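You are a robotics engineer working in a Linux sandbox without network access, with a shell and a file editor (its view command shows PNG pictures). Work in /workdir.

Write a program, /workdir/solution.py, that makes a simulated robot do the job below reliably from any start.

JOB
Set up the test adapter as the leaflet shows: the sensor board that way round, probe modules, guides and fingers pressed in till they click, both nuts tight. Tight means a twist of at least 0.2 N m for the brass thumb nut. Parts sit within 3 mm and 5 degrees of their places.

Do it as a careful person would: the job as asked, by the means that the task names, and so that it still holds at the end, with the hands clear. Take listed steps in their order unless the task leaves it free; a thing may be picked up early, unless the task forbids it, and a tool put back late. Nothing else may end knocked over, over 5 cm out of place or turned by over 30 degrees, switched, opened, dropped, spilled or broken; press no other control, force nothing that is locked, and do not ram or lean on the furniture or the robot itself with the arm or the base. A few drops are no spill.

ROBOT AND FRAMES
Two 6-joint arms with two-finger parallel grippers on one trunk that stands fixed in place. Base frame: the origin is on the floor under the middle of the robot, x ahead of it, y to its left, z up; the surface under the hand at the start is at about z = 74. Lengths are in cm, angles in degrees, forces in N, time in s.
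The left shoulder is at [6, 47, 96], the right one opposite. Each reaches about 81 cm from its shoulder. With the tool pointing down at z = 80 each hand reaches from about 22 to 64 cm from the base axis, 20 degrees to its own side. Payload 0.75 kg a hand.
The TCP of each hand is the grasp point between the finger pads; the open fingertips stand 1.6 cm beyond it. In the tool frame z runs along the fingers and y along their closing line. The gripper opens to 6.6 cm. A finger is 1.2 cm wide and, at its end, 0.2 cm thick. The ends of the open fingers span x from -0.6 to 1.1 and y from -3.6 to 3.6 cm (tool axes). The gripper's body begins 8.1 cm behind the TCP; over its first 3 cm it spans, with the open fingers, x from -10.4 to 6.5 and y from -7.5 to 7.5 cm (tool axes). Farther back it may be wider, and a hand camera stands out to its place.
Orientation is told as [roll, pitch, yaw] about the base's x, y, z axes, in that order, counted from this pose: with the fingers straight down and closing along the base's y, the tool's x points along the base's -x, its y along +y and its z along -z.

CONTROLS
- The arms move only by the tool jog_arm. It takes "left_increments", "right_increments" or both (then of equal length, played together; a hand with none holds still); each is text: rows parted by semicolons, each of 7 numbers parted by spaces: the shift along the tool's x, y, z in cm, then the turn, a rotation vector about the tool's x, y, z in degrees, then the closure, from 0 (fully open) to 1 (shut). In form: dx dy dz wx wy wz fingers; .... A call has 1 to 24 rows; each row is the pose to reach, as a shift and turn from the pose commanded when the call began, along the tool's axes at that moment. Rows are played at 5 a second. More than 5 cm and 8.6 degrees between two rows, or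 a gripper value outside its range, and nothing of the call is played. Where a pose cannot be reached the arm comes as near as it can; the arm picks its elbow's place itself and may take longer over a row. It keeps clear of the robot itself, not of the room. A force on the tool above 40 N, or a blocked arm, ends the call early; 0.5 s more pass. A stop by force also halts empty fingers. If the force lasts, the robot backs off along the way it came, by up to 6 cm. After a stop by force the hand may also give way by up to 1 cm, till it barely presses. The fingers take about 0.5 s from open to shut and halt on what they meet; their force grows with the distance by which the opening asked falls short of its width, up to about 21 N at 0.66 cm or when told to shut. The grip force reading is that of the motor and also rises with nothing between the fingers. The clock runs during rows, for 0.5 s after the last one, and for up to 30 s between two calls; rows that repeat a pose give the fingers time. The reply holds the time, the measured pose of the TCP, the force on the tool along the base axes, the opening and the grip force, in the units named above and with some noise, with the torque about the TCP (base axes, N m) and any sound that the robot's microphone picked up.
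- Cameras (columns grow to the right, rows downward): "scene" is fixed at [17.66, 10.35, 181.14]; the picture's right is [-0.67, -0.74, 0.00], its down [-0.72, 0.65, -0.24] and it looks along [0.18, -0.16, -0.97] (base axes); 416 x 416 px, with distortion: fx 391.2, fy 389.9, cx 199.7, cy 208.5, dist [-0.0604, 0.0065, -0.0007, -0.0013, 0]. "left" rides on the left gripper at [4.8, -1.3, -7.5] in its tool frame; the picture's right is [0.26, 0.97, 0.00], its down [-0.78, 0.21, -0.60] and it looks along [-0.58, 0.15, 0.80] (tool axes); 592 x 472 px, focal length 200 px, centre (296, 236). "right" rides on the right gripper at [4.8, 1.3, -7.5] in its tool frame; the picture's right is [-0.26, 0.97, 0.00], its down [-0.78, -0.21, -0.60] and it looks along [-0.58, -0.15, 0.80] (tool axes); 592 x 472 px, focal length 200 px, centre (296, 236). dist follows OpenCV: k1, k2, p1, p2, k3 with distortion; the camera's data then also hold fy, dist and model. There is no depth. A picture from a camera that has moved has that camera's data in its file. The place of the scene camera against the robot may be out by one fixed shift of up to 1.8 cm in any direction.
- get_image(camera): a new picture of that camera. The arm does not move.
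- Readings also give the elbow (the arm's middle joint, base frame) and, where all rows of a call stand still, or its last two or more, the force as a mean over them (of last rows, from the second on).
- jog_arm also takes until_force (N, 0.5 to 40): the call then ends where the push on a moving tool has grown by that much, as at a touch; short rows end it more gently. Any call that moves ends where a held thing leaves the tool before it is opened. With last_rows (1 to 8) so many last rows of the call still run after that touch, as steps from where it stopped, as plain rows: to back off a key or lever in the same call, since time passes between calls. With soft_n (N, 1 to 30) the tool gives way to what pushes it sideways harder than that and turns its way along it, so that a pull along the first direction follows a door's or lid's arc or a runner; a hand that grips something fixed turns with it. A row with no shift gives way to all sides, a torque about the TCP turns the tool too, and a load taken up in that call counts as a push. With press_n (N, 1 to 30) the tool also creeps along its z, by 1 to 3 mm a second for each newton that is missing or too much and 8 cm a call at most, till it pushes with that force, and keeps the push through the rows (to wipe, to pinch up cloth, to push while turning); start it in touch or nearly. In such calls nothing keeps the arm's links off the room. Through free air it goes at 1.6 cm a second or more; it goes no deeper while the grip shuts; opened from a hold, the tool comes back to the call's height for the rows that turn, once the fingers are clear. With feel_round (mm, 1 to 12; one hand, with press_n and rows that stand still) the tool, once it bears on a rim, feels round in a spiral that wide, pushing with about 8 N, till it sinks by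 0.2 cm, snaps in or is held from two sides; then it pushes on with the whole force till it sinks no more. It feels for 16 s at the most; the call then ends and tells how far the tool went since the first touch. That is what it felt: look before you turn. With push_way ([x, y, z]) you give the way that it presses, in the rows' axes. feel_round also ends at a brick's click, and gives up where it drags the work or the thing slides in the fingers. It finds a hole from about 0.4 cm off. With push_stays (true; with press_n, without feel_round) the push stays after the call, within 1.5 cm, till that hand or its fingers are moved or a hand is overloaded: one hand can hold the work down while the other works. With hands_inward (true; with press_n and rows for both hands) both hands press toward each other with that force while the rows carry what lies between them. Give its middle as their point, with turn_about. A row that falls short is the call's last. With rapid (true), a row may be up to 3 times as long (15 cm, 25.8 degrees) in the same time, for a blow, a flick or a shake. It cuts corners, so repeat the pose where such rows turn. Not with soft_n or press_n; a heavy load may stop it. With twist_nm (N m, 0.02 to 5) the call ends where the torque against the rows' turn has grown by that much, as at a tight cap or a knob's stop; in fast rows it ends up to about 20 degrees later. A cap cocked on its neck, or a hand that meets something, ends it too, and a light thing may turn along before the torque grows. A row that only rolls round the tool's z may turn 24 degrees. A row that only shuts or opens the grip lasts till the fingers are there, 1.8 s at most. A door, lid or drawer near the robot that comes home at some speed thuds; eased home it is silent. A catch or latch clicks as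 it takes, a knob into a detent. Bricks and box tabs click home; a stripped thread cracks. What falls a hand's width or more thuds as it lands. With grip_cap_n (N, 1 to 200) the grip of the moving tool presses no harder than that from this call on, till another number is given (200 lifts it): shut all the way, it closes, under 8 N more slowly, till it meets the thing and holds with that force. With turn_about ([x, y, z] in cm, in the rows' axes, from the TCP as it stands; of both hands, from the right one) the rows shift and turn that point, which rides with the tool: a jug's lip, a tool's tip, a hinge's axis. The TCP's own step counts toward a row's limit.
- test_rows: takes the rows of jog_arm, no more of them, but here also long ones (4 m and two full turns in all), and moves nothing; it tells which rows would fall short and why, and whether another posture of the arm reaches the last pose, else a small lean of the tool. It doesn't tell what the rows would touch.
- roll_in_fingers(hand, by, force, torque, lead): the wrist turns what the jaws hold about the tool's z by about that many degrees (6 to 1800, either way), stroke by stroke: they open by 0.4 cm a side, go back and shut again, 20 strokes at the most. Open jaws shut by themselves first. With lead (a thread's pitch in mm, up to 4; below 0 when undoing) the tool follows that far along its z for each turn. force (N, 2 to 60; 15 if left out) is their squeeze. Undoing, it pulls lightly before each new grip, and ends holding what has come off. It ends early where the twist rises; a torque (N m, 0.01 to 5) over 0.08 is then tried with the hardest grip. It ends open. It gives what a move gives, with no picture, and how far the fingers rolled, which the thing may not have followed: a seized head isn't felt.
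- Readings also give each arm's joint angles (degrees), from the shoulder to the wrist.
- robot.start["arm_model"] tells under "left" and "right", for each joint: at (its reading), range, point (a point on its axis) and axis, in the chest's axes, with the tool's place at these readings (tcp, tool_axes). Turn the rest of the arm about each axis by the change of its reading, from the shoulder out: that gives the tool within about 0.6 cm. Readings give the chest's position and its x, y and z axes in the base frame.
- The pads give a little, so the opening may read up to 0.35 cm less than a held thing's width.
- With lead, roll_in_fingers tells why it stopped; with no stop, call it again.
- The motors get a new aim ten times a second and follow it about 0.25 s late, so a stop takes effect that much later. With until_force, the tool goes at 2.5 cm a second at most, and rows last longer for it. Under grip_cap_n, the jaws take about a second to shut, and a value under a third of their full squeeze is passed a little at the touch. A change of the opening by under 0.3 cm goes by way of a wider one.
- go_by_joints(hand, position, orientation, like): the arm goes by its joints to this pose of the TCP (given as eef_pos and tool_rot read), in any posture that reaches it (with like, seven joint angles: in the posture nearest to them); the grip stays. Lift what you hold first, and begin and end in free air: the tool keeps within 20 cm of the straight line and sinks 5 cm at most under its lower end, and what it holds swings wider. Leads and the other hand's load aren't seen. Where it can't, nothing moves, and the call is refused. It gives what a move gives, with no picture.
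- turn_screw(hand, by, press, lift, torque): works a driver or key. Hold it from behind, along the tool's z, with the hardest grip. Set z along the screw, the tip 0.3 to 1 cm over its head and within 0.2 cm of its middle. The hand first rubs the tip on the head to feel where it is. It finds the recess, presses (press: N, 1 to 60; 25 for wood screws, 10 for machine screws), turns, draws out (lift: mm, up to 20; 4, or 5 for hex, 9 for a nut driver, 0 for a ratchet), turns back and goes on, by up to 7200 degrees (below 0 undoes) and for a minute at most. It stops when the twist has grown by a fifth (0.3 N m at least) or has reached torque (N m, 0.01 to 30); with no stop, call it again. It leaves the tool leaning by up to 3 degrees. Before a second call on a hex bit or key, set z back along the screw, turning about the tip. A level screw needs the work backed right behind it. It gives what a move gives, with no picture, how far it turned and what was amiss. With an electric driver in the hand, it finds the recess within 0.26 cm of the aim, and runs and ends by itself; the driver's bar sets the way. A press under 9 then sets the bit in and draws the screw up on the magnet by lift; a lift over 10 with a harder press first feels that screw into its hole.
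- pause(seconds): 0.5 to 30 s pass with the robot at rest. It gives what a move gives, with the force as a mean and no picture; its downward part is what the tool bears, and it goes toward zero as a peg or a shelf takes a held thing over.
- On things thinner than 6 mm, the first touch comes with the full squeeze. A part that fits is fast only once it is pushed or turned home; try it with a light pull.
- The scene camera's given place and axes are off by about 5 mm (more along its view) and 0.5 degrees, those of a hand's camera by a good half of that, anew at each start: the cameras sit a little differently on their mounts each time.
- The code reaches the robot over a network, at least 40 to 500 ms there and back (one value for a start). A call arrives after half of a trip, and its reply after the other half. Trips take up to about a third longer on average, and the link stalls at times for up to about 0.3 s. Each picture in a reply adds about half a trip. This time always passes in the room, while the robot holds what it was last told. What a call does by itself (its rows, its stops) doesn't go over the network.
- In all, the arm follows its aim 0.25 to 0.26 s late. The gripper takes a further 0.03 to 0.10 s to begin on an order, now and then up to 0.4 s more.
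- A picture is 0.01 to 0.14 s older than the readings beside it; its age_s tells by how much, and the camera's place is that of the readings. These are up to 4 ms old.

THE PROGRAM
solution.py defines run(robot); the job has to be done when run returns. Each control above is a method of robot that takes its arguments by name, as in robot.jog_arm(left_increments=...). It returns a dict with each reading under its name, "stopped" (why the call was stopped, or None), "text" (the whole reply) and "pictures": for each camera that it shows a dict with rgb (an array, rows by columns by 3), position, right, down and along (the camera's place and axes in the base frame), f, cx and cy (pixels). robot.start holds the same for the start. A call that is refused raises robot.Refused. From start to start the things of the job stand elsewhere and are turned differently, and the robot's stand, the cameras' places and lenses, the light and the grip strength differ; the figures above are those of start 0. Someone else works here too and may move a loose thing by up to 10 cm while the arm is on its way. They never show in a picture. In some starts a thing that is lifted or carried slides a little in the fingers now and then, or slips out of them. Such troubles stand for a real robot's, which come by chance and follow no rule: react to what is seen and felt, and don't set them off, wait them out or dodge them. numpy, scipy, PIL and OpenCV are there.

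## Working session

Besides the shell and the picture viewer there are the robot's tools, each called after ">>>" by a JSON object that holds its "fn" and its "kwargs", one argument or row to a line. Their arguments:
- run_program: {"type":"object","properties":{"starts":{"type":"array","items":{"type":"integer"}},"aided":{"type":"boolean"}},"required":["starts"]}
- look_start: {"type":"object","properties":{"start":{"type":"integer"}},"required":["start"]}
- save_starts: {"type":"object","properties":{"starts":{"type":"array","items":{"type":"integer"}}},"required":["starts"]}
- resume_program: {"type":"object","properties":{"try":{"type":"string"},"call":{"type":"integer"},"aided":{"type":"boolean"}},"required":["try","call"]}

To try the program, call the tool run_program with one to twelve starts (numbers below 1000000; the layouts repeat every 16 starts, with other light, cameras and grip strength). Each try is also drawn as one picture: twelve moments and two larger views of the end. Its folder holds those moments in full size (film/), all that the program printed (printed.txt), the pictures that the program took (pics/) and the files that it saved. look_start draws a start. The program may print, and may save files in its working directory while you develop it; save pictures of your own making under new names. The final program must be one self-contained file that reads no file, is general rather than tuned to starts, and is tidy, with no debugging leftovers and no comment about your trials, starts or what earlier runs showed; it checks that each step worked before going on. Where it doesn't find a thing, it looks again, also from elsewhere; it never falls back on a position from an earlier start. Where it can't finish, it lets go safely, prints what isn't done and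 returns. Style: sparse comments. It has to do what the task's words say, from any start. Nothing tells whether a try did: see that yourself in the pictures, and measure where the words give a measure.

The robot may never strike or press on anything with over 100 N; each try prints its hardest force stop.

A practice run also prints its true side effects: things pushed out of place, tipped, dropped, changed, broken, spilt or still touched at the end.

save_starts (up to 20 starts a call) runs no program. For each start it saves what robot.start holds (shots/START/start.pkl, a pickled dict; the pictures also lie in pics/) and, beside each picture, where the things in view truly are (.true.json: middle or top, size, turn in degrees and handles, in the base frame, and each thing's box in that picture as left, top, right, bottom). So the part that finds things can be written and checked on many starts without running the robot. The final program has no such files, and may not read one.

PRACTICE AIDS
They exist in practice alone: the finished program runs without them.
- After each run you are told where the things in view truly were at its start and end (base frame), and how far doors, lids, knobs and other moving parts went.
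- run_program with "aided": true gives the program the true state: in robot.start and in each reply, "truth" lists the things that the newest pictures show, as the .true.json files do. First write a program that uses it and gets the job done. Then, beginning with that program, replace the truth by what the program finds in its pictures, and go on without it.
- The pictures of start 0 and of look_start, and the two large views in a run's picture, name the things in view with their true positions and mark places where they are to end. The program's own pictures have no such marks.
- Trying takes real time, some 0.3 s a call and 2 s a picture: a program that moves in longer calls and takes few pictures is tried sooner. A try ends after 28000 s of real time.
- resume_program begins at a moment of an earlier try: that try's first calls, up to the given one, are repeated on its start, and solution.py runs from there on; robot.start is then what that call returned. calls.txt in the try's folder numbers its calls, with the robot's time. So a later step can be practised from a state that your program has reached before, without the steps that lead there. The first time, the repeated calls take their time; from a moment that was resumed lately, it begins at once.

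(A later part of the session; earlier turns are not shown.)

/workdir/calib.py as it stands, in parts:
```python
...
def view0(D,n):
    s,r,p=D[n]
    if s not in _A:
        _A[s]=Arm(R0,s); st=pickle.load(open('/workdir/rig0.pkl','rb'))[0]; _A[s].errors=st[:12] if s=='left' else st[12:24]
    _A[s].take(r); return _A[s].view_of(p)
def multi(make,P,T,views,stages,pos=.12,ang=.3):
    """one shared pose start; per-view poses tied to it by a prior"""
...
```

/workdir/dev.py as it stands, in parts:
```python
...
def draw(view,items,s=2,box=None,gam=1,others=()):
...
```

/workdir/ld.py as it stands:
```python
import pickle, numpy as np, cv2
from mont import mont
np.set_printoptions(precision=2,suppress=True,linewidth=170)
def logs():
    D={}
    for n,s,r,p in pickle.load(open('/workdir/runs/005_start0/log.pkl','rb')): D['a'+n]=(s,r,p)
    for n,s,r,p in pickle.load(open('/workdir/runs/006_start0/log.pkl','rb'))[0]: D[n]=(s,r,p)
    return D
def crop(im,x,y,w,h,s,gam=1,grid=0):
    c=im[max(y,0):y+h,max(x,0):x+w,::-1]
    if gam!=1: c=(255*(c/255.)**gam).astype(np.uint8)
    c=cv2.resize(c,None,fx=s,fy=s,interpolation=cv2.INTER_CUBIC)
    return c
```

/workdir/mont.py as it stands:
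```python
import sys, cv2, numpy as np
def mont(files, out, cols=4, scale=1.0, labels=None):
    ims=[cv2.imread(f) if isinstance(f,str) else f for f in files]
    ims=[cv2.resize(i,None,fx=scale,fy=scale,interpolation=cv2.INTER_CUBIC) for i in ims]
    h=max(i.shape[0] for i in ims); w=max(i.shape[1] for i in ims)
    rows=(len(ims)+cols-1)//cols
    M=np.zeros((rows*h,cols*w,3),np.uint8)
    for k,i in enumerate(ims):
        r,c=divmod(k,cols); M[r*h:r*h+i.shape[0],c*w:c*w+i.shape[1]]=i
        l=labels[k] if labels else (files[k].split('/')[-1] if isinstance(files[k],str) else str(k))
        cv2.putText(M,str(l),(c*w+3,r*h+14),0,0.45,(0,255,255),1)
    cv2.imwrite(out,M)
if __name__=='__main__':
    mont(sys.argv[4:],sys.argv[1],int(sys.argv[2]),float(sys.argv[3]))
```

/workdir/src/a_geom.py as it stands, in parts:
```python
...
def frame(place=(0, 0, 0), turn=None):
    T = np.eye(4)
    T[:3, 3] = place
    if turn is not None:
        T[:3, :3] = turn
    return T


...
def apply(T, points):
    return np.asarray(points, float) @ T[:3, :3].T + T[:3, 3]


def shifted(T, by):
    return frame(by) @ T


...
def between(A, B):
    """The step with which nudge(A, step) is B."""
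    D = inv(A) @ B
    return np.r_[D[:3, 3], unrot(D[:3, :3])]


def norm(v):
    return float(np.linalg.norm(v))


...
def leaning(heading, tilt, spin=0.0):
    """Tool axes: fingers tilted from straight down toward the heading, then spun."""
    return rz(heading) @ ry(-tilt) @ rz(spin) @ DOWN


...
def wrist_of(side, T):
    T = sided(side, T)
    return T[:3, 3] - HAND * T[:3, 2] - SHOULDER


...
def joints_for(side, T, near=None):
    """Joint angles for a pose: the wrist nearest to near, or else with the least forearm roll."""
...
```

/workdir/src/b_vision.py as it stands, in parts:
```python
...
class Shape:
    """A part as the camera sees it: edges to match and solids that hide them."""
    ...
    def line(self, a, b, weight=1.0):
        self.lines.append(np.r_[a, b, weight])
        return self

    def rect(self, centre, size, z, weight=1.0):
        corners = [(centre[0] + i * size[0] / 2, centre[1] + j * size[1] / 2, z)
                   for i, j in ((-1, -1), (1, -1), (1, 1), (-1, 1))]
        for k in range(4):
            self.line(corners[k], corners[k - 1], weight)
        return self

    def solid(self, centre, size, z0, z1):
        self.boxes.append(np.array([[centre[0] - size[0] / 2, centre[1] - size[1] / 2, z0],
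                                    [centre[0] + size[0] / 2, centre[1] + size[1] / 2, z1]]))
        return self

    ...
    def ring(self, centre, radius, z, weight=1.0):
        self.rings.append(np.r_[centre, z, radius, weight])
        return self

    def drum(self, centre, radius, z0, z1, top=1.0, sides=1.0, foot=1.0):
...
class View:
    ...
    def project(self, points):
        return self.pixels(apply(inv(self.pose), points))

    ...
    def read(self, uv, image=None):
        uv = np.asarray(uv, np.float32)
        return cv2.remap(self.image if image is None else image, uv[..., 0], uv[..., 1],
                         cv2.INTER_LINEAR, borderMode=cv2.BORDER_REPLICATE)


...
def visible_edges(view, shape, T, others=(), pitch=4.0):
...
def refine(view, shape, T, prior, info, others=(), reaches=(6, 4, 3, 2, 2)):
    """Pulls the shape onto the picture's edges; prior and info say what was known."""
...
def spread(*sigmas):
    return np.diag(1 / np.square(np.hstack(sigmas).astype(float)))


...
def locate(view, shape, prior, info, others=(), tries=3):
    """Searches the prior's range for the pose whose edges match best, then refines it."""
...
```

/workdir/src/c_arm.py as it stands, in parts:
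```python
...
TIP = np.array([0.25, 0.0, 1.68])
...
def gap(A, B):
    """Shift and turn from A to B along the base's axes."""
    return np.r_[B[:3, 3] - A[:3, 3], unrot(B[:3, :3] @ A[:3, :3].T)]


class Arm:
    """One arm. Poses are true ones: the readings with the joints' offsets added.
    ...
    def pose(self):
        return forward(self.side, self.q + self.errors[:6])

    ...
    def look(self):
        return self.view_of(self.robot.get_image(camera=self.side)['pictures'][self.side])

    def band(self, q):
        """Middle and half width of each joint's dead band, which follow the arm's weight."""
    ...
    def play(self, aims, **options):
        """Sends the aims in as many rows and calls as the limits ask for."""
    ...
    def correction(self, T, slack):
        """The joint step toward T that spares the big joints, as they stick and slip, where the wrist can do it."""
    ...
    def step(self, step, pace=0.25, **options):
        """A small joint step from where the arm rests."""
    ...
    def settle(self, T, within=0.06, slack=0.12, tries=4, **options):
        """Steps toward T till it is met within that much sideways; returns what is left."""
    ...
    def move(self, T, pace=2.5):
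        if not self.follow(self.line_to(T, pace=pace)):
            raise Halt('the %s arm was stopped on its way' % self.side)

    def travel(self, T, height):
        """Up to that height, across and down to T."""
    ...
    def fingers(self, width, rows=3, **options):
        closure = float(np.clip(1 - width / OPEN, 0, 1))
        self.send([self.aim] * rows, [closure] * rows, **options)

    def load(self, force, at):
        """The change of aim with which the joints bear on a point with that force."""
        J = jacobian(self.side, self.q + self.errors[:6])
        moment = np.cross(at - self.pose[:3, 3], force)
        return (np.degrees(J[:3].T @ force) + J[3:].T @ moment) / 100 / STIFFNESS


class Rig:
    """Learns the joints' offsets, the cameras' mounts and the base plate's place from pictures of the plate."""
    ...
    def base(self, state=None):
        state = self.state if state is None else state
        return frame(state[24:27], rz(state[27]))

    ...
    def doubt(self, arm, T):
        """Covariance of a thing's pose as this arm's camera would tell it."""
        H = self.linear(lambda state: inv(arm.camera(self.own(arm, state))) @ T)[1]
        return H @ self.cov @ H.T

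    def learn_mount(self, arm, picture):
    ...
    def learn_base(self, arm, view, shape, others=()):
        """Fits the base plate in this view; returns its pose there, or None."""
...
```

View /workdir/v/a.png

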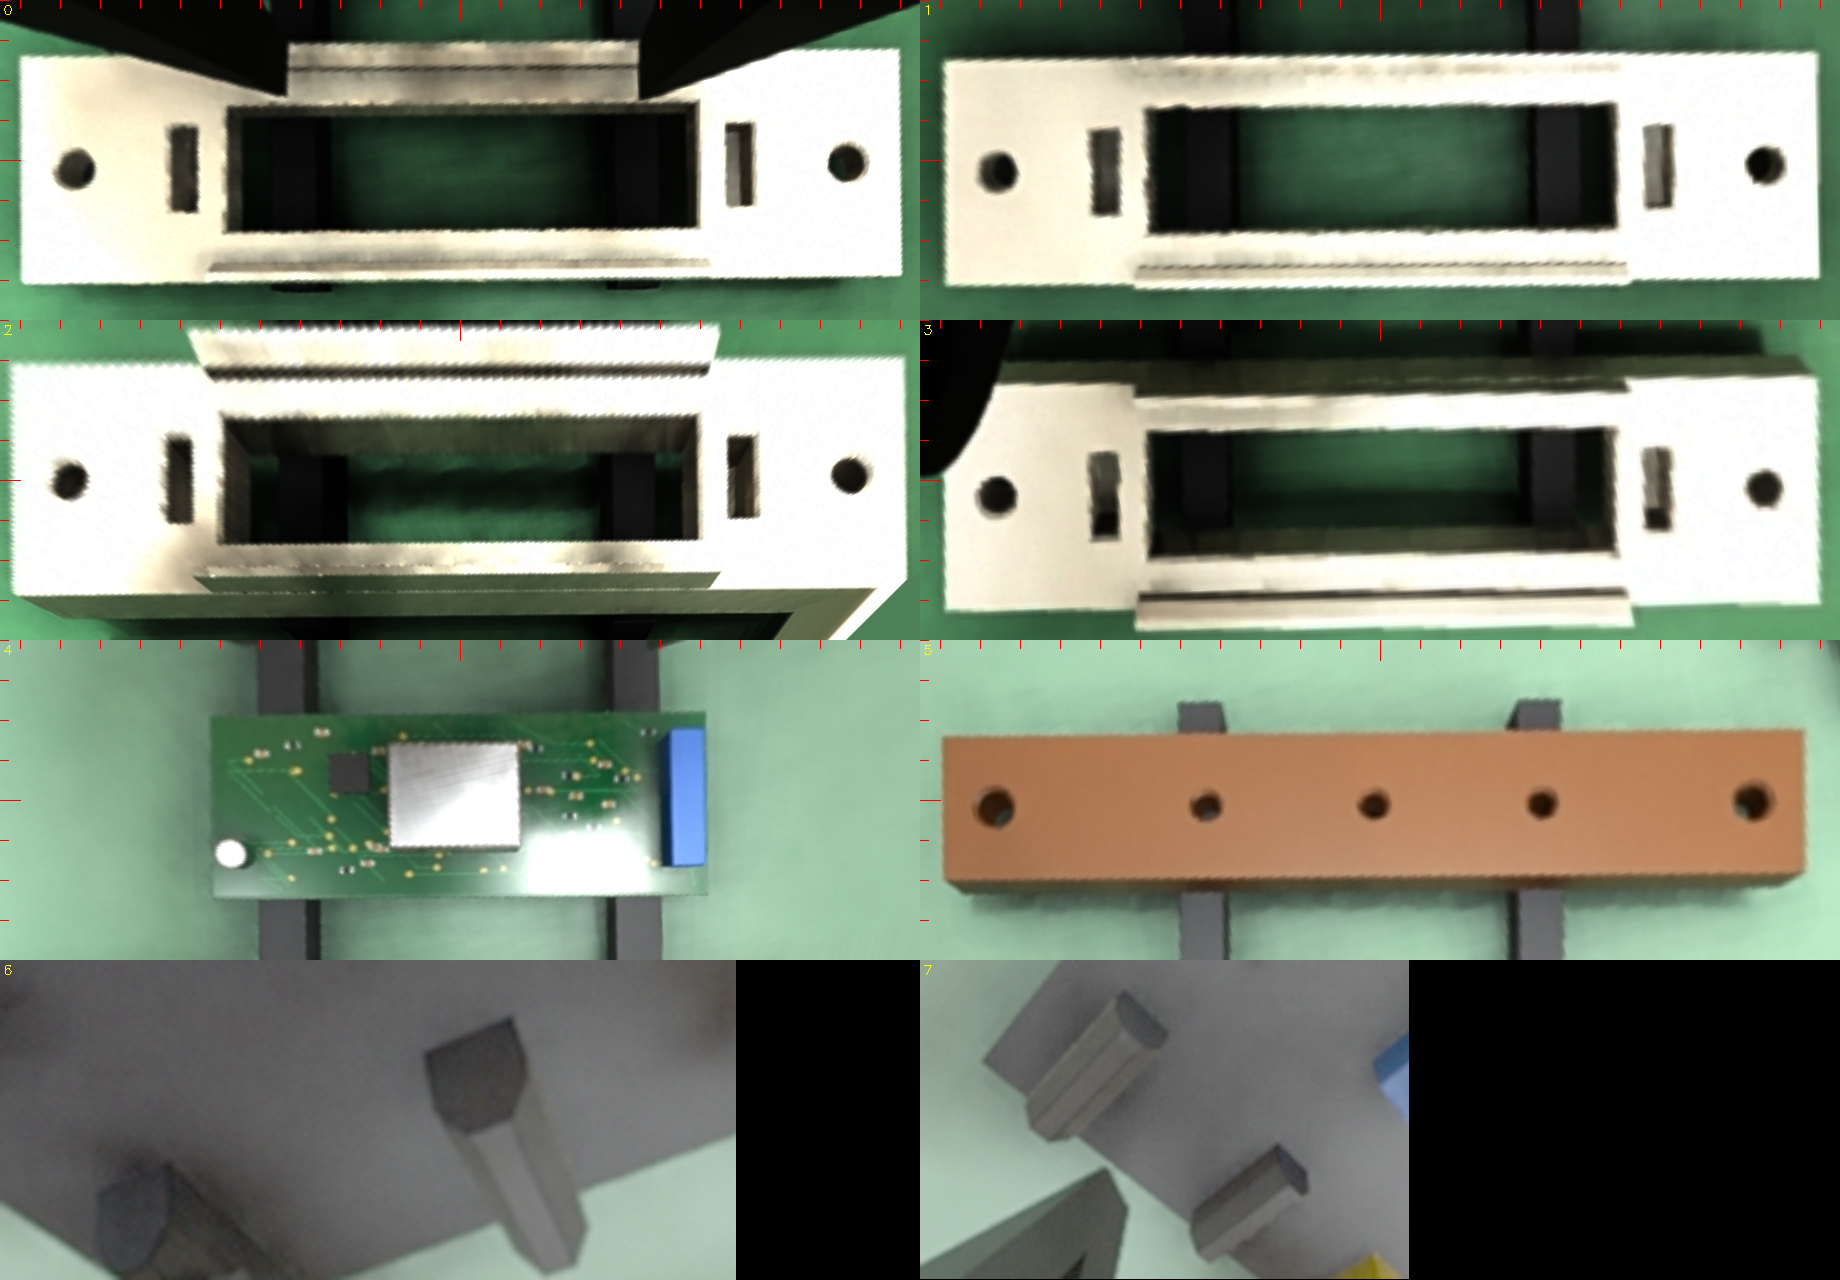

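```bash
cd /workdir && cat > t12.py <<'E'
from calib import *
D=logs()
def car(P):
    s=Shape().box((0,0),(5.6,21.6),0,P['h'],foot=0.6).rect((0,0),(P['ww'],P['wl']),P['h'])
    for i in (-1,1):
        s.rect((0,i*P['sy']),(P['sw'],P['sl']),P['h']).ring((0,i*9.5),P['r'],P['h'])
        s.line((i*P['ri'],-6.1,P['h']),(i*P['ri'],6.1,P['h']),.5).line((i*P['ro'],-6.1,P['rh']),(i*P['ro'],6.1,P['rh']),.5).solid((i*2.6,0),(.4,12.3),P['h'],P['h']+.3)
    return s
V=[view0(D,n) for n in ['acar1','acar2','acar3','bar1','brd1','car1','abrd2']]
P=dict(h=.7,ww=3.2,wl=11.6,sy=6.85,sw=2.1,sl=.75,r=.48,ri=2.35,ro=2.8,rh=1.25)
P,T=multi(car,P,frame((39.1,26.3,75.2),rz(-15.5)),V,[(['h'],6),(list(P),3),(list(P),2)],pos=.2)
ims=[draw(v,[(car(P),T)],1,gam=1.5) for v in V[1:3]]
def brd(P):
    s=Shape().box((0,0),(P['w'],P['l']),0,P['t'],foot=0.3,sides=0).box((P['cx'],P['cy']),(P['cw'],P['cl']),P['t'],P['ch'],foot=.6).box((P['bx'],P['by']),(P['bw'],P['bl']),P['t'],P['bh'])
    return s
V=[view0(D,n) for n in ['abrd1','abrd2','acar1','acar2','bar1','brd1','car1']]
P=dict(w=4.6,l=12.4,t=.18,cx=0,cy=0,cw=2.4,cl=3,ch=1.6,bx=0,by=-5.4,bw=3.2,bl=.8,bh=1)
P,T=multi(brd,P,frame((47.5,23.9,75.2),rz(-15.5)),V,[([],6),(list(P),4),(list(P),2)],pos=.2)
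ims+=[draw(v,[(brd(P),T)],1) for v in V[:2]]
def bar(P):
    s=Shape().box((0,0),(P['w'],21.6),0,P['h'],foot=0.6)
    for i in (-1,1): s.ring((0,i*9.5),P['r'],P['h']).ring((0,i*P['p']),P['r2'],P['h'])
    return s.ring((0,0),P['r2'],P['h'])
V=[view0(D,n) for n in ['brd1','car1','bar1','abrd1','abrd2','acar1','acar2','abar1']]
P=dict(w=3.6,h=1,r=.48,p=4.2,r2=.36)
P,T=multi(bar,P,frame((55.1,21.7,75.2),rz(-15.5)),V,[([],6),(list(P),3),(list(P),2)],pos=.2)
def guide(P):
    s=Shape().solid((0,0),(3.2,P['w']),0,P['h1']).solid((0,0),(3.2,P['w2']),0,P['h2'])
    prof=[(-P['w']/2,0),(-P['w']/2,P['h1']),(-P['w2']/2,P['h2']),(P['w2']/2,P['h2']),(P['w']/2,P['h1']),(P['w']/2,0)]
    for k,(y,z) in enumerate(prof):
        s.line((-P['l']/2,y,z),(P['l']/2,y,z))
        for x in (-P['l']/2,P['l']/2): s.line((x,y,z),(x,*prof[k-1]))
    return s
V=[view0(D,n) for n in ['tray4','tray5','tray2','tray3','tray1','fing0']]
P=dict(w=1.2,l=3.2,h1=1.0,h2=1.55,w2=.5); T=frame((47.58,-26.3,75.2),rz(-16.37))@frame((2.9,-2.4,0))
P,T=multi(guide,P,T,V,[(list(P),3),(list(P),2)],pos=.05)
ims+=[draw(v,[(guide(P),T)],3,box=(170,100,197,157),gam=.5) for v in V[:2]]
mont(ims,'v/a.png',3,1)
E
python3 t12.py
```

```text
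h=0.72~0.01 ww=3.03~0.01 wl=11.47~0.03 sy=6.84~0.01 sw=2.00~0.03 sl=0.62~0.02 r=0.41~0.01 ri=2.31~0.01 ro=2.82~0.01 rh=1.23~0.02 [39.04 26.32 75.2 ] -15.52
w=4.62~0.01 l=12.44~0.03 t=0.01~0.02 cx=0.01~0.01 cy=-0.02~0.01 cw=2.37~0.02 cl=2.99~0.02 ch=1.42~0.03 bx=-0.00~0.02 by=-5.43~0.02 bw=3.15~0.03 bl=0.78~0.01 bh=1.02~0.03 [47.53 23.98 75.2 ] -15.47
w=3.61~0.01 h=0.96~0.01 r=0.41~0.01 p=4.19~0.01 r2=0.31~0.01 [55.13 21.86 75.2 ] -15.53
w=1.16~0.01 l=3.16~0.03 h1=0.99~0.03 h2=1.55~0.02 w2=0.43~0.01 [ 49.64 -29.4   75.2 ] -16.46
```

View /workdir/v/a.png

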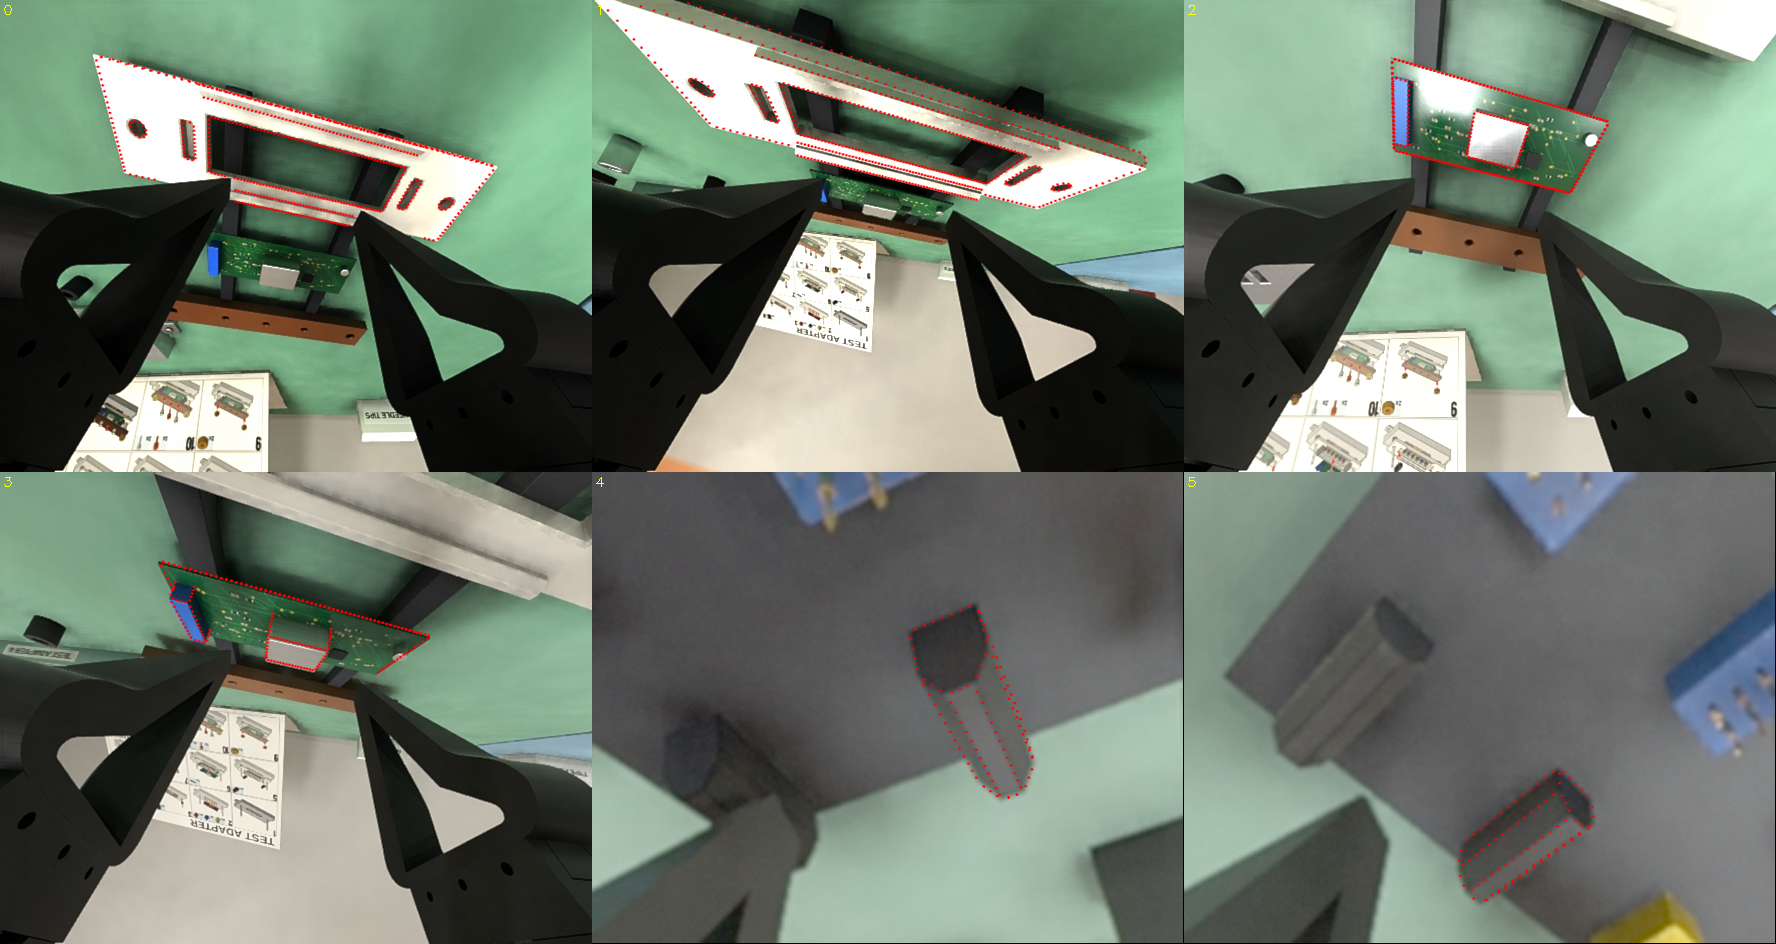

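```bash
cd /workdir
cat > src/d_parts.py <<'E'


# ----------------------------------------------------------------- the parts
# Each frame has x across the thing, y along it to the left, and z = 0 at the face it rests on.

STUD, STUD_TOP = 9.5, 8.39
SHORT, PLATE, TALL, BRIDGE = 1.8, 0.75, 3.0, 1.0


def base_shape():
    shape = Shape().box((0, 0), (8.99, 22.92), -2.08, 0, foot=0.3, sides=0.5)
    for k in range(6):
        shape.rect((0, (2.5 - k) * 1.9), (1.98, 1.21), 0, 0.7)
    for i in (-1, 1):
        shape.drum((0, i * STUD), 0.385, 0, 6.5, top=0, foot=0.5).drum((0, i * STUD), 0.37, 6.5, STUD_TOP, foot=0)
        shape.box((0, i * 12.57), (2.39, 2.22), -2.08, -1.73, foot=0, sides=0)
    return shape


def module_shape():
    return Shape().box((0, 0), (2.58, 1.49), 0, 1.38).solid((0, 0), (2.0, 0.8), 1.38, 2.5)


def guide_shape():
    shape = Shape().solid((0, 0), (3.18, 1.18), 0, 1.0).solid((0, 0), (3.18, 0.45), 0, 1.57)
    outline = [(-0.59, 0), (-0.59, 1.0), (-0.22, 1.57), (0.22, 1.57), (0.59, 1.0), (0.59, 0)]
    for k, (y, z) in enumerate(outline):
        shape.line((-1.59, y, z), (1.59, y, z), 1.0 if z < 0.5 else 0.6)
        for x in (-1.59, 1.59):
            shape.line((x, y, z), (x, *outline[k - 1]))
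    return shape


def tube_shape(radius, height):
    return Shape().drum((0, 0), radius, 0, height).ring((0, 0), 0.45, height, 0.6)


def carrier_shape():
    shape = Shape().box((0, 0), (5.6, 21.6), 0, PLATE, foot=0.6).rect((0, 0), (3.08, 11.52), PLATE)
    for i in (-1, 1):
        shape.rect((0, i * 6.84), (2.02, 0.66), PLATE).ring((0, i * STUD), 0.43, PLATE)
        shape.line((i * 2.81, -6.1, 1.25), (i * 2.81, 6.1, 1.25), 0.4).solid((i * 2.6, 0), (0.4, 12.3), PLATE, 1.2)
    return shape


def board_shape():
    shape = Shape().box((0, 0), (4.6, 12.4), 0, 0.16, foot=0.3, sides=0)
    return shape.box((0, 0), (2.39, 3.0), 0.16, 1.56, foot=0.6).box((0, -5.42), (3.17, 0.79), 0.16, 1.16)


def bridge_shape():
    shape = Shape().box((0, 0), (3.6, 21.6), 0, BRIDGE, foot=0.6)
    for y, radius in ((-STUD, 0.43), (-4.2, 0.32), (0, 0.32), (4.2, 0.32), (STUD, 0.43)):
        shape.ring((0, y), radius, BRIDGE)
    return shape


def head_shape():
    return Shape().drum((0, 0), 0.8, 0, 1.37, foot=0.7)


def tray_shape():
    return Shape().box((0, 0), (9.97, 17.95), 0, 1.2, foot=0.6)


def block_shape():
    return Shape().box((0, 0), (5.0, 12.0), 0, 4.18, foot=0.6)
E
cat > harness.py <<'E'
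import glob,pickle,time,builtins,sys,traceback,os
for _f in sorted(glob.glob('/workdir/src/*.py')): exec(compile(open(_f).read(),_f,'exec'))
np.set_printoptions(precision=2,suppress=True,linewidth=190)
class Spy:
    def __init__(s,robot):
        s.robot=robot; s.start=robot.start; s.Refused=robot.Refused; s.n=0; s.f=open('log.pkl','wb'); s.t=robot.start.get('t',0)
        pickle.dump(('start',{},dict(robot.start)),s.f)
    def __getattr__(s,name):
        fn=getattr(s.robot,name)
        def call(**kw):
            try: r=fn(**kw)
            except s.Refused as e:
                pickle.dump((name,kw,{'refused':str(e)}),s.f); say('REFUSED',name,str(e)[:200]); raise
            s.n+=1; s.t=r.get('t',s.t); pickle.dump((name,kw,dict(r)),s.f); s.f.flush()
            extra=[l for l in r['text'].split('\n') if l and not l.startswith(('t:','left_','right_','chest','truth','{')) and name!='get_image']
            if extra or r['stopped']: say('   <<',s.n,name,r['stopped'],' | '.join(extra)[:260])
            return r
        return call
_out=None
def say(*a):
    global _out
    if _out is None: _out=open('out.txt','w')
    print(*a,file=_out); _out.flush()
_k=[0]
def snap(tag,view,items=(),others=()):
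    im=cv2.resize(view.rgb[:,:,::-1],None,fx=2,fy=2,interpolation=cv2.INTER_CUBIC)
    for k,(shape,T) in enumerate(items):
        p,t,w=visible_edges(view,shape,T,others,pitch=4)
        for u in (view.project(apply(T,p))+0.5)*2-0.5:
            cv2.circle(im,(int(round(u[0]*16)),int(round(u[1]*16))),12,[(255,0,255),(0,255,255),(0,0,255),(255,255,0)][k%4],-1,cv2.LINE_AA,4)
    os.makedirs('s',exist_ok=True); cv2.imwrite('s/%03d_%s.jpg'%(_k[0],tag),im); _k[0]+=1
E
cat > solution.py <<'E'
exec(compile(open('/workdir/harness.py').read(),'/workdir/harness.py','exec'))
exec(compile(open('/workdir/exp.py').read(),'/workdir/exp.py','exec'))
E
cat > exp.py <<'E'
def grasp(tip,heading,tilt):
    R=leaning(heading,tilt); return frame(np.array(tip)-R@TIP,R)
def run(robot):
    robot=Spy(robot)
    L,A=Arm(robot,'left'),Arm(robot,'right'); rig=Rig([L,A],frame((58.8,-4.4,76.08)))
    for a in (L,A): say('mount',rig.learn_mount(a,robot.start['pictures'][a.side]))
    L.travel(frame((33,25,98),leaning(-30,10)),100)
    placed=[]
    def lookbase(a,others=(),tag='base'):
        v=a.look(); T=rig.learn_base(a,v,base_shape(),list(others)+placed); say(tag,None if T is None else between(rig.base(),T),a.errors[:6],rig.state[24:]); return v,T
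    for P in (frame((52,-14,92),leaning(30,15)),frame((54,-8,90),leaning(0,35)),frame((57,-16,88),leaning(80,30))):
        A.travel(P,92); say('gap',gap(A.pose,P)); v,T=lookbase(A); snap('base',v,[(base_shape(),T)] if T is not None else [])
    tray=frame((47.5,-26.3,74),rz(-16.5)); have=list(range(6)); M=module_shape()
    spot=lambda k: ((k//4-.5)*5.8,(1.5-k%4)*4.8,1.2)
    for slot,k,tilt in ((0,0,50),(1,2,48),(2,4,45)):
        G=grasp((0.3,0,0.8 if slot==0 else 1.1),0,tilt)
        A.fingers(3.2,1)
        A.travel(shifted(tray@frame(spot(k))@G,(0,0,5)),88)
        sh=tray_shape()
        for j in have: sh.add(M,spot(j))
        v=A.look(); f=locate(v,sh,tray,np.linalg.inv(rig.doubt(A,tray)+np.diag(np.square([.3,.3,.1,.2,.2,.6])))); say('tray %.2f'%f.share,between(tray,f.pose)); tray=f.pose; snap('tray',v,[(sh,tray)])
        part=tray@frame(spot(k))
        A.move(shifted(part@G,(0,0,.5))); say('move',gap(A.pose,shifted(part@G,(0,0,.5))),A.q); n=robot.n
        say('settle',A.settle(part@G,.06,.06),robot.n-n)
        v=A.look(); f=refine(v,sh,tray,tray,spread([.1]*3,[.3]*3),reaches=(3,2,2)); say('tray %.2f'%f.share,between(tray,f.pose)); tray=f.pose; snap('pre',v,[(sh,tray)]); part=tray@frame(spot(k))
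        A.fingers(0,4); say('grip',A.width,A.reply['right_gripper_force'],gap(A.pose,part@G))
        H=inv(A.pose)@part; have.remove(k)
        A.move(shifted(A.pose,(0,0,4)))
        def held(tag):
            v=A.look(); T=A.pose@H; f=refine(v,M,T,T,spread([.1]*3,[3]*3),reaches=(4,3,2,2)); say(tag,'%.2f %d'%(f.share,f.count),between(T,f.pose),A.width); snap(tag,v,[(M,f.pose)]); return v,f
        v,f=held('lifted')
        if slot==0:
            A.travel(frame((45,-5,88),leaning(0,tilt)),88)
            for P in (frame((47,1,88),leaning(-80,62)),):
                L.travel(shifted(P,(0,8,2)),95); L.move(P); snap('tenon',L.look()); L.travel(frame((33,25,98),leaning(-30,10)),90)
        seat=rig.base()@frame((0,(2.5-slot)*1.9,0))
        A.travel(shifted(seat@inv(H),(0,0,2.6)),85); say('hover',gap(A.pose,shifted(seat@inv(H),(0,0,2.6))),A.q)
        v,T=lookbase(A,[(M,A.pose@H)]); T=rig.base() if T is None else T
        f=refine(v,M,A.pose@H,A.pose@H,spread([.1]*3,[3]*3),reaches=(4,3,2,2)); say('held %.2f %d'%(f.share,f.count),between(A.pose@H,f.pose)); snap('hover',v,[(base_shape(),T),(M,f.pose)]); H=inv(A.pose)@f.pose
        seat=T@frame((0,(2.5-slot)*1.9,0)); goal=seat@inv(H)
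        n=robot.n; say('settle',A.settle(shifted(goal,(0,0,1.0)),.04,.1),robot.n-n,A.q)
        v,T2=lookbase(A,[(M,A.pose@H)]); snap('low',v,[(base_shape(),T),(M,A.pose@H)])
        def state(tag): say(tag,between(seat,A.pose@H),'e',A.aim-A.q-A.band(A.q)[0],'F',A.reply['right_ft_force'],A.width)
        for h in (.6,.3,0):
            A.step(A.correction(shifted(goal,(0,0,h)),.1)); state('h%.1f'%h)
        snap('in',A.look(),[(M,A.pose@H)])
        for F in range(8):
            d=A.load(-2.5*UP,seat[:3,3]); A.play([A.aim+d/2,A.aim+d]); state('F%.1f'%(2.5*F+2.5))
            if 'click' in A.sounds: break
        v,f=held('pressed'); say('seat err',between(seat,f.pose)); A.sounds=''
        A.play([A.q+A.band(A.q)[0]]*2); A.lean[:]=0; state('relax')
        A.fingers(1.9,3); state('open')
        A.move(shifted(A.pose,(-1.5,0,3)))
        v,T=lookbase(A,[(M,seat)]); T=rig.base() if T is None else T; seat=T@frame((0,(2.5-slot)*1.9,0)); f=refine(v,M,seat,seat,spread([.2]*3,[4]*3)); say('final %.2f'%f.share,between(seat,f.pose)); snap('final',v,[(M,f.pose)]); placed.append((M,seat))
E
```

```text
(no output)
```

>>> {"fn": "run_program", "kwargs": {
  "starts": [0]
}}

```text
start 0: the program crashed; ended at 65 s after 32 calls; force stops 0; side effects: ta probe0 is still touched; ta probe0 does not stay where it was left; picture: runs/010_start0/film.png
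truly, at the start (base frame, cm): white board carrier middle [38.7, 26.1, 75.8], turned -106.0 degrees; green sensor board middle [47.1, 23.7, 76.0], turned -106.0 degrees; brown bridge bar middle [54.7, 21.5, 75.7], turned -106.0 degrees; short black sleeve middle [43.7, -11.7, 74.9], turned -129.0 degrees; tall silver sleeve middle [43.5, -0.1, 75.5], turned -101.0 degrees; short black sleeve middle [50.0, 2.5, 74.9], turned -61.0 degrees; tall silver sleeve middle [39.8, -7.6, 75.5], turned -73.0 degrees; red probe module middle [46.1, -18.8, 76.1], turned -107.0 degrees; blue probe module middle [43.3, -28.0, 76.1], turned -107.0 degrees; yellow probe module middle [51.6, -20.5, 76.1], turned -107.0 degrees; yellow probe module middle [50.2, -25.1, 76.1], turned -107.0 degrees; red probe module middle [44.7, -23.4, 76.1], turned -107.0 degrees; blue probe module middle [41.9, -32.6, 76.1], turned -107.0 degrees; black board guide middle [48.9, -29.7, 75.7], turned -107.0 degrees; brass thumb nut middle [62.6, -40.3, 74.7], turned -94.0 degrees; black board guide middle [47.5, -34.3, 75.7], turned -107.0 degrees
truly, at the end (base frame, cm): white board carrier middle [38.7, 26.1, 75.8], turned -106.0 degrees; green sensor board middle [47.1, 23.7, 76.0], turned -106.0 degrees; brown bridge bar middle [54.7, 21.5, 75.7], turned -106.0 degrees; short black sleeve middle [43.7, -11.7, 74.9], turned -129.0 degrees; tall silver sleeve middle [43.5, -0.1, 75.5], turned -101.0 degrees; tall silver sleeve middle [39.8, -7.6, 75.5], turned -73.0 degrees; red probe module middle [57.8, -0.1, 82.2], turned -90.0 degrees; blue probe module middle [43.3, -28.1, 76.1], turned -106.0 degrees; yellow probe module middle [51.6, -20.5, 76.1], turned -107.0 degrees; yellow probe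 module middle [50.2, -25.1, 76.1], turned -106.0 degrees; red probe module middle [44.7, -23.5, 76.1], turned -107.0 degrees; blue probe module middle [41.9, -32.7, 76.1], turned -107.0 degrees; black board guide middle [48.9, -29.7, 75.7], turned -106.0 degrees; brass thumb nut middle [62.6, -40.3, 74.7], turned -94.0 degrees; black board guide middle [47.5, -34.4, 75.7], turned -107.0 degrees; brass thumb nut middle [70.1, -35.4, 74.7], turned -105.0 degrees
Traceback (most recent call last):
  File "/workdir/exp.py", line 37, in run
    A.travel(shifted(seat@inv(H),(0,0,2.6)),85); say('hover',gap(A.pose,shifted(seat@inv(H),(0,0,2.6))),A.q)
    ~~~~~~~~^^^^^^^^^^^^^^^^^^^^^^^^^^^^^^^^^^^
  File "/workdir/src/c_arm.py", line 242, in travel
    raise Halt('the %s arm was stopped on its way' % self.side)
<run_path>.Halt: the right arm was stopped on its way
```

```bash
cd /workdir && d=$(ls -d runs/* | tail -1); echo $d; cat $d/out.txt | head -120; ls $d/s
```

```text
runs/010_start0
mount True
mount True
   << 2 jog_arm None left joints allow a turn about the tool's z of: [180.0, -160.0]
   << 4 jog_arm None right joints allow a turn about the tool's z of: [160.0, -180.0]
gap [-0.04 -0.    0.19  0.17 -0.28  0.08]
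base [ 0.    0.   -0.01 -0.02 -0.04  0.  ] [-0.16 -0.23 -0.13  2.12 -2.03  3.65] [58.74 -3.71 76.08  1.09]
   << 6 jog_arm None right joints allow a turn about the tool's z of: [110.0, -230.0]
gap [-0.02 -0.03 -0.2  -0.33  0.33  0.03]
base [ 0.02 -0.01 -0.01 -0.   -0.08 -0.02] [-0.09 -0.2  -0.03  1.88 -2.43  4.48] [58.99 -3.73 76.08  0.32]
   << 8 jog_arm None right joints allow a turn about the tool's z of: [190.0, -150.0]
   << 9 jog_arm None right joints allow a turn about the tool's z of: [240.0, -100.0]
gap [ 0.04 -0.01  0.04 -0.01 -0.12 -0.06]
base [ 0.02  0.04 -0.02  0.03 -0.1   0.06] [-0.1  -0.23  0.06  1.82 -2.53  4.47] [59.01 -3.72 76.08  0.43]
   << 11 jog_arm None right joints allow a turn about the tool's z of: [240.0, -100.0]
   << 12 jog_arm None right joints allow a turn about the tool's z of: [190.0, -150.0]
   << 13 jog_arm None right joints allow a turn about the tool's z of: [50.0, -290.0]
   << 14 jog_arm None right joints allow a turn about the tool's z of: [50.0, -290.0]
tray 0.66 [-0.08  0.11 -0.1   0.04  0.12  0.13]
   << 16 jog_arm None right joints allow a turn about the tool's z of: [40.0, -300.0]
move [-0.04 -0.03 -0.13 -0.03 -0.09 -0.04] [ 52.69  40.69 103.41 -79.33  49.39 126.75]
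   << 17 jog_arm None right joints allow a turn about the tool's z of: [40.0, -300.0]
   << 18 jog_arm None right joints allow a turn about the tool's z of: [40.0, -300.0]
   << 19 jog_arm None right joints allow a turn about the tool's z of: [40.0, -300.0]
   << 20 jog_arm None right joints allow a turn about the tool's z of: [40.0, -300.0]
settle [ 0.02  0.11  0.01  0.48 -0.1   0.3 ] 4
tray 0.57 [ 0.1  -0.02 -0.02  0.01 -0.06  0.01]
   << 22 jog_arm None right joints allow a turn about the tool's z of: [40.0, -300.0]
grip 1.44 20.3 [ 0.11  0.05 -0.04  0.31  0.18  0.54]
   << 23 jog_arm None right joints allow a turn about the tool's z of: [50.0, -290.0]
lifted 0.70 16 [ 0.04 -0.05  0.04  0.13  0.3   1.21] 1.44
   << 25 jog_arm None right joints allow a turn about the tool's z of: [80.0, -270.0]
   << 26 jog_arm None left joints allow a turn about the tool's z of: [110.0, -240.0]
   << 27 jog_arm None left joints allow a turn about the tool's z of: [50.0, -290.0]
   << 28 jog_arm None left joints allow a turn about the tool's z of: [60.0, -290.0]
   << 30 jog_arm None left joints allow a turn about the tool's z of: [110.0, -230.0]
   << 31 jog_arm None left joints allow a turn about the tool's z of: [180.0, -160.0]
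   << 32 jog_arm None right hand out of reach, approached as far as the arm can: row 15 (row 15: joint 2 at its end (1 is at the shoulder); short by 0.9 cm and 1.0 degrees) | right joints allow a turn about the tool's z of: [110.0, -240.0]
000_base.jpg
001_base.jpg
002_base.jpg
003_tray.jpg
004_pre.jpg
005_lifted.jpg
006_tenon.jpg
```

```bash
cd /workdir && sed -i "s/if l and not l.startswith/if l and 'joints allow' not in l and not l.startswith/" harness.py && python3 - <<'E'
from dev import *
def best(side,tip,heading,roll=0,tilts=range(20,66,1)):
    o=[]
    for t in tilts:
        R=rx(roll)@leaning(heading,t); T=frame(np.array(tip)-R@TIP,R); q=joints_for(side,T); o.append((q[1] if norm(wrist_of(side,T))<60.55 else 99,t,q[2]))
    ok=[t for a,t,e in o if a<67]
    return '%.0f@%d(e%.0f)%s'%(*min(o),'[%d..]'%ok[0] if ok else '')
for y,z,n in ((0.95,77.2,'slot0'),(-.95,77.2,'slot1'),(-2.85,77.2,'slot2'),(-4.75,77.2,'slot3'),(-8.55,77.2,'slot5'),(3.04,79.5,'guideL'),(-10.6,79.5,'guideR'),(-3.8,79.8,'board')):
    print(n,[ (h,r,best('right',(59.4,y,z),h,r)) for h,r in ((0,0),(3,0),(6,0),(10,0),(15,0),(0,5),(4,4))])
print('left',[best('left',(59.4,y,z),0) for y,z in((0.95,77.2),(3.04,79.5))])
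print('radial',[best('right',(59.1,5.7,z),45) for z in (77.2,80,83.3,86)],[best('left',(59.1,5.7,z),-38) for z in (77.2,80,83.3,86)])
E
python3 mont.py v/a.png 3 0.5 runs/010_start0/s/00{1,3,4,5,6}*
```

```text
slot0 [(0, 0, '77@61(e31)'), (3, 0, '73@60(e38)'), (6, 0, '71@59(e43)'), (10, 0, '68@58(e48)'), (15, 0, '65@57(e53)[48..]'), (0, 5, '73@56(e36)'), (4, 4, '70@56(e42)')]
slot1 [(0, 0, '70@57(e42)'), (3, 0, '68@56(e46)'), (6, 0, '66@56(e50)[49..]'), (10, 0, '64@56(e54)[43..]'), (15, 0, '62@55(e58)[39..]'), (0, 5, '68@53(e45)'), (4, 4, '66@53(e49)[45..]')]
slot2 [(0, 0, '66@54(e49)[46..]'), (3, 0, '64@54(e53)[41..]'), (6, 0, '62@54(e56)[38..]'), (10, 0, '61@54(e60)[35..]'), (15, 0, '59@54(e64)[33..]'), (0, 5, '64@51(e52)[37..]'), (4, 4, '62@51(e56)[35..]')]
slot3 [(0, 0, '62@52(e56)[35..]'), (3, 0, '61@52(e59)[33..]'), (6, 0, '59@52(e62)[31..]'), (10, 0, '58@52(e65)[29..]'), (15, 0, '56@52(e68)[27..]'), (0, 5, '60@49(e58)[29..]'), (4, 4, '59@50(e62)[28..]')]
slot5 [(0, 0, '56@48(e66)[23..]'), (3, 0, '55@49(e69)[22..]'), (6, 0, '54@49(e71)[21..]'), (10, 0, '53@49(e73)[20..]'), (15, 0, '52@49(e76)[20..]'), (0, 5, '54@46(e68)[20..]'), (4, 4, '54@47(e71)[20..]')]
guideL [(0, 0, '99@20(e11)'), (3, 0, '78@65(e27)'), (6, 0, '74@64(e35)'), (10, 0, '70@62(e41)'), (15, 0, '67@61(e48)[57..]'), (0, 5, '79@63(e23)'), (4, 4, '74@61(e33)')]
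guideR [(0, 0, '51@48(e72)[20..]'), (3, 0, '50@49(e75)[20..]'), (6, 0, '49@49(e77)[20..]'), (10, 0, '48@49(e79)[20..]'), (15, 0, '47@50(e82)[20..]'), (0, 5, '49@46(e74)[20..]'), (4, 4, '48@47(e76)[20..]')]
board [(0, 0, '61@54(e54)[36..]'), (3, 0, '59@54(e58)[34..]'), (6, 0, '58@54(e61)[32..]'), (10, 0, '56@54(e64)[30..]'), (15, 0, '54@54(e68)[28..]'), (0, 5, '59@51(e57)[30..]'), (4, 4, '57@52(e61)[29..]')]
left ['70@57(e42)', '63@55(e52)[40..]']
radial ['66@61(e53)[55..]', '63@62(e56)[48..]', '59@64(e58)[45..]', '56@65(e59)[45..]'] ['52@51(e77)[22..]', '48@53(e79)[21..]', '44@55(e81)[21..]', '41@57(e82)[22..]']
```

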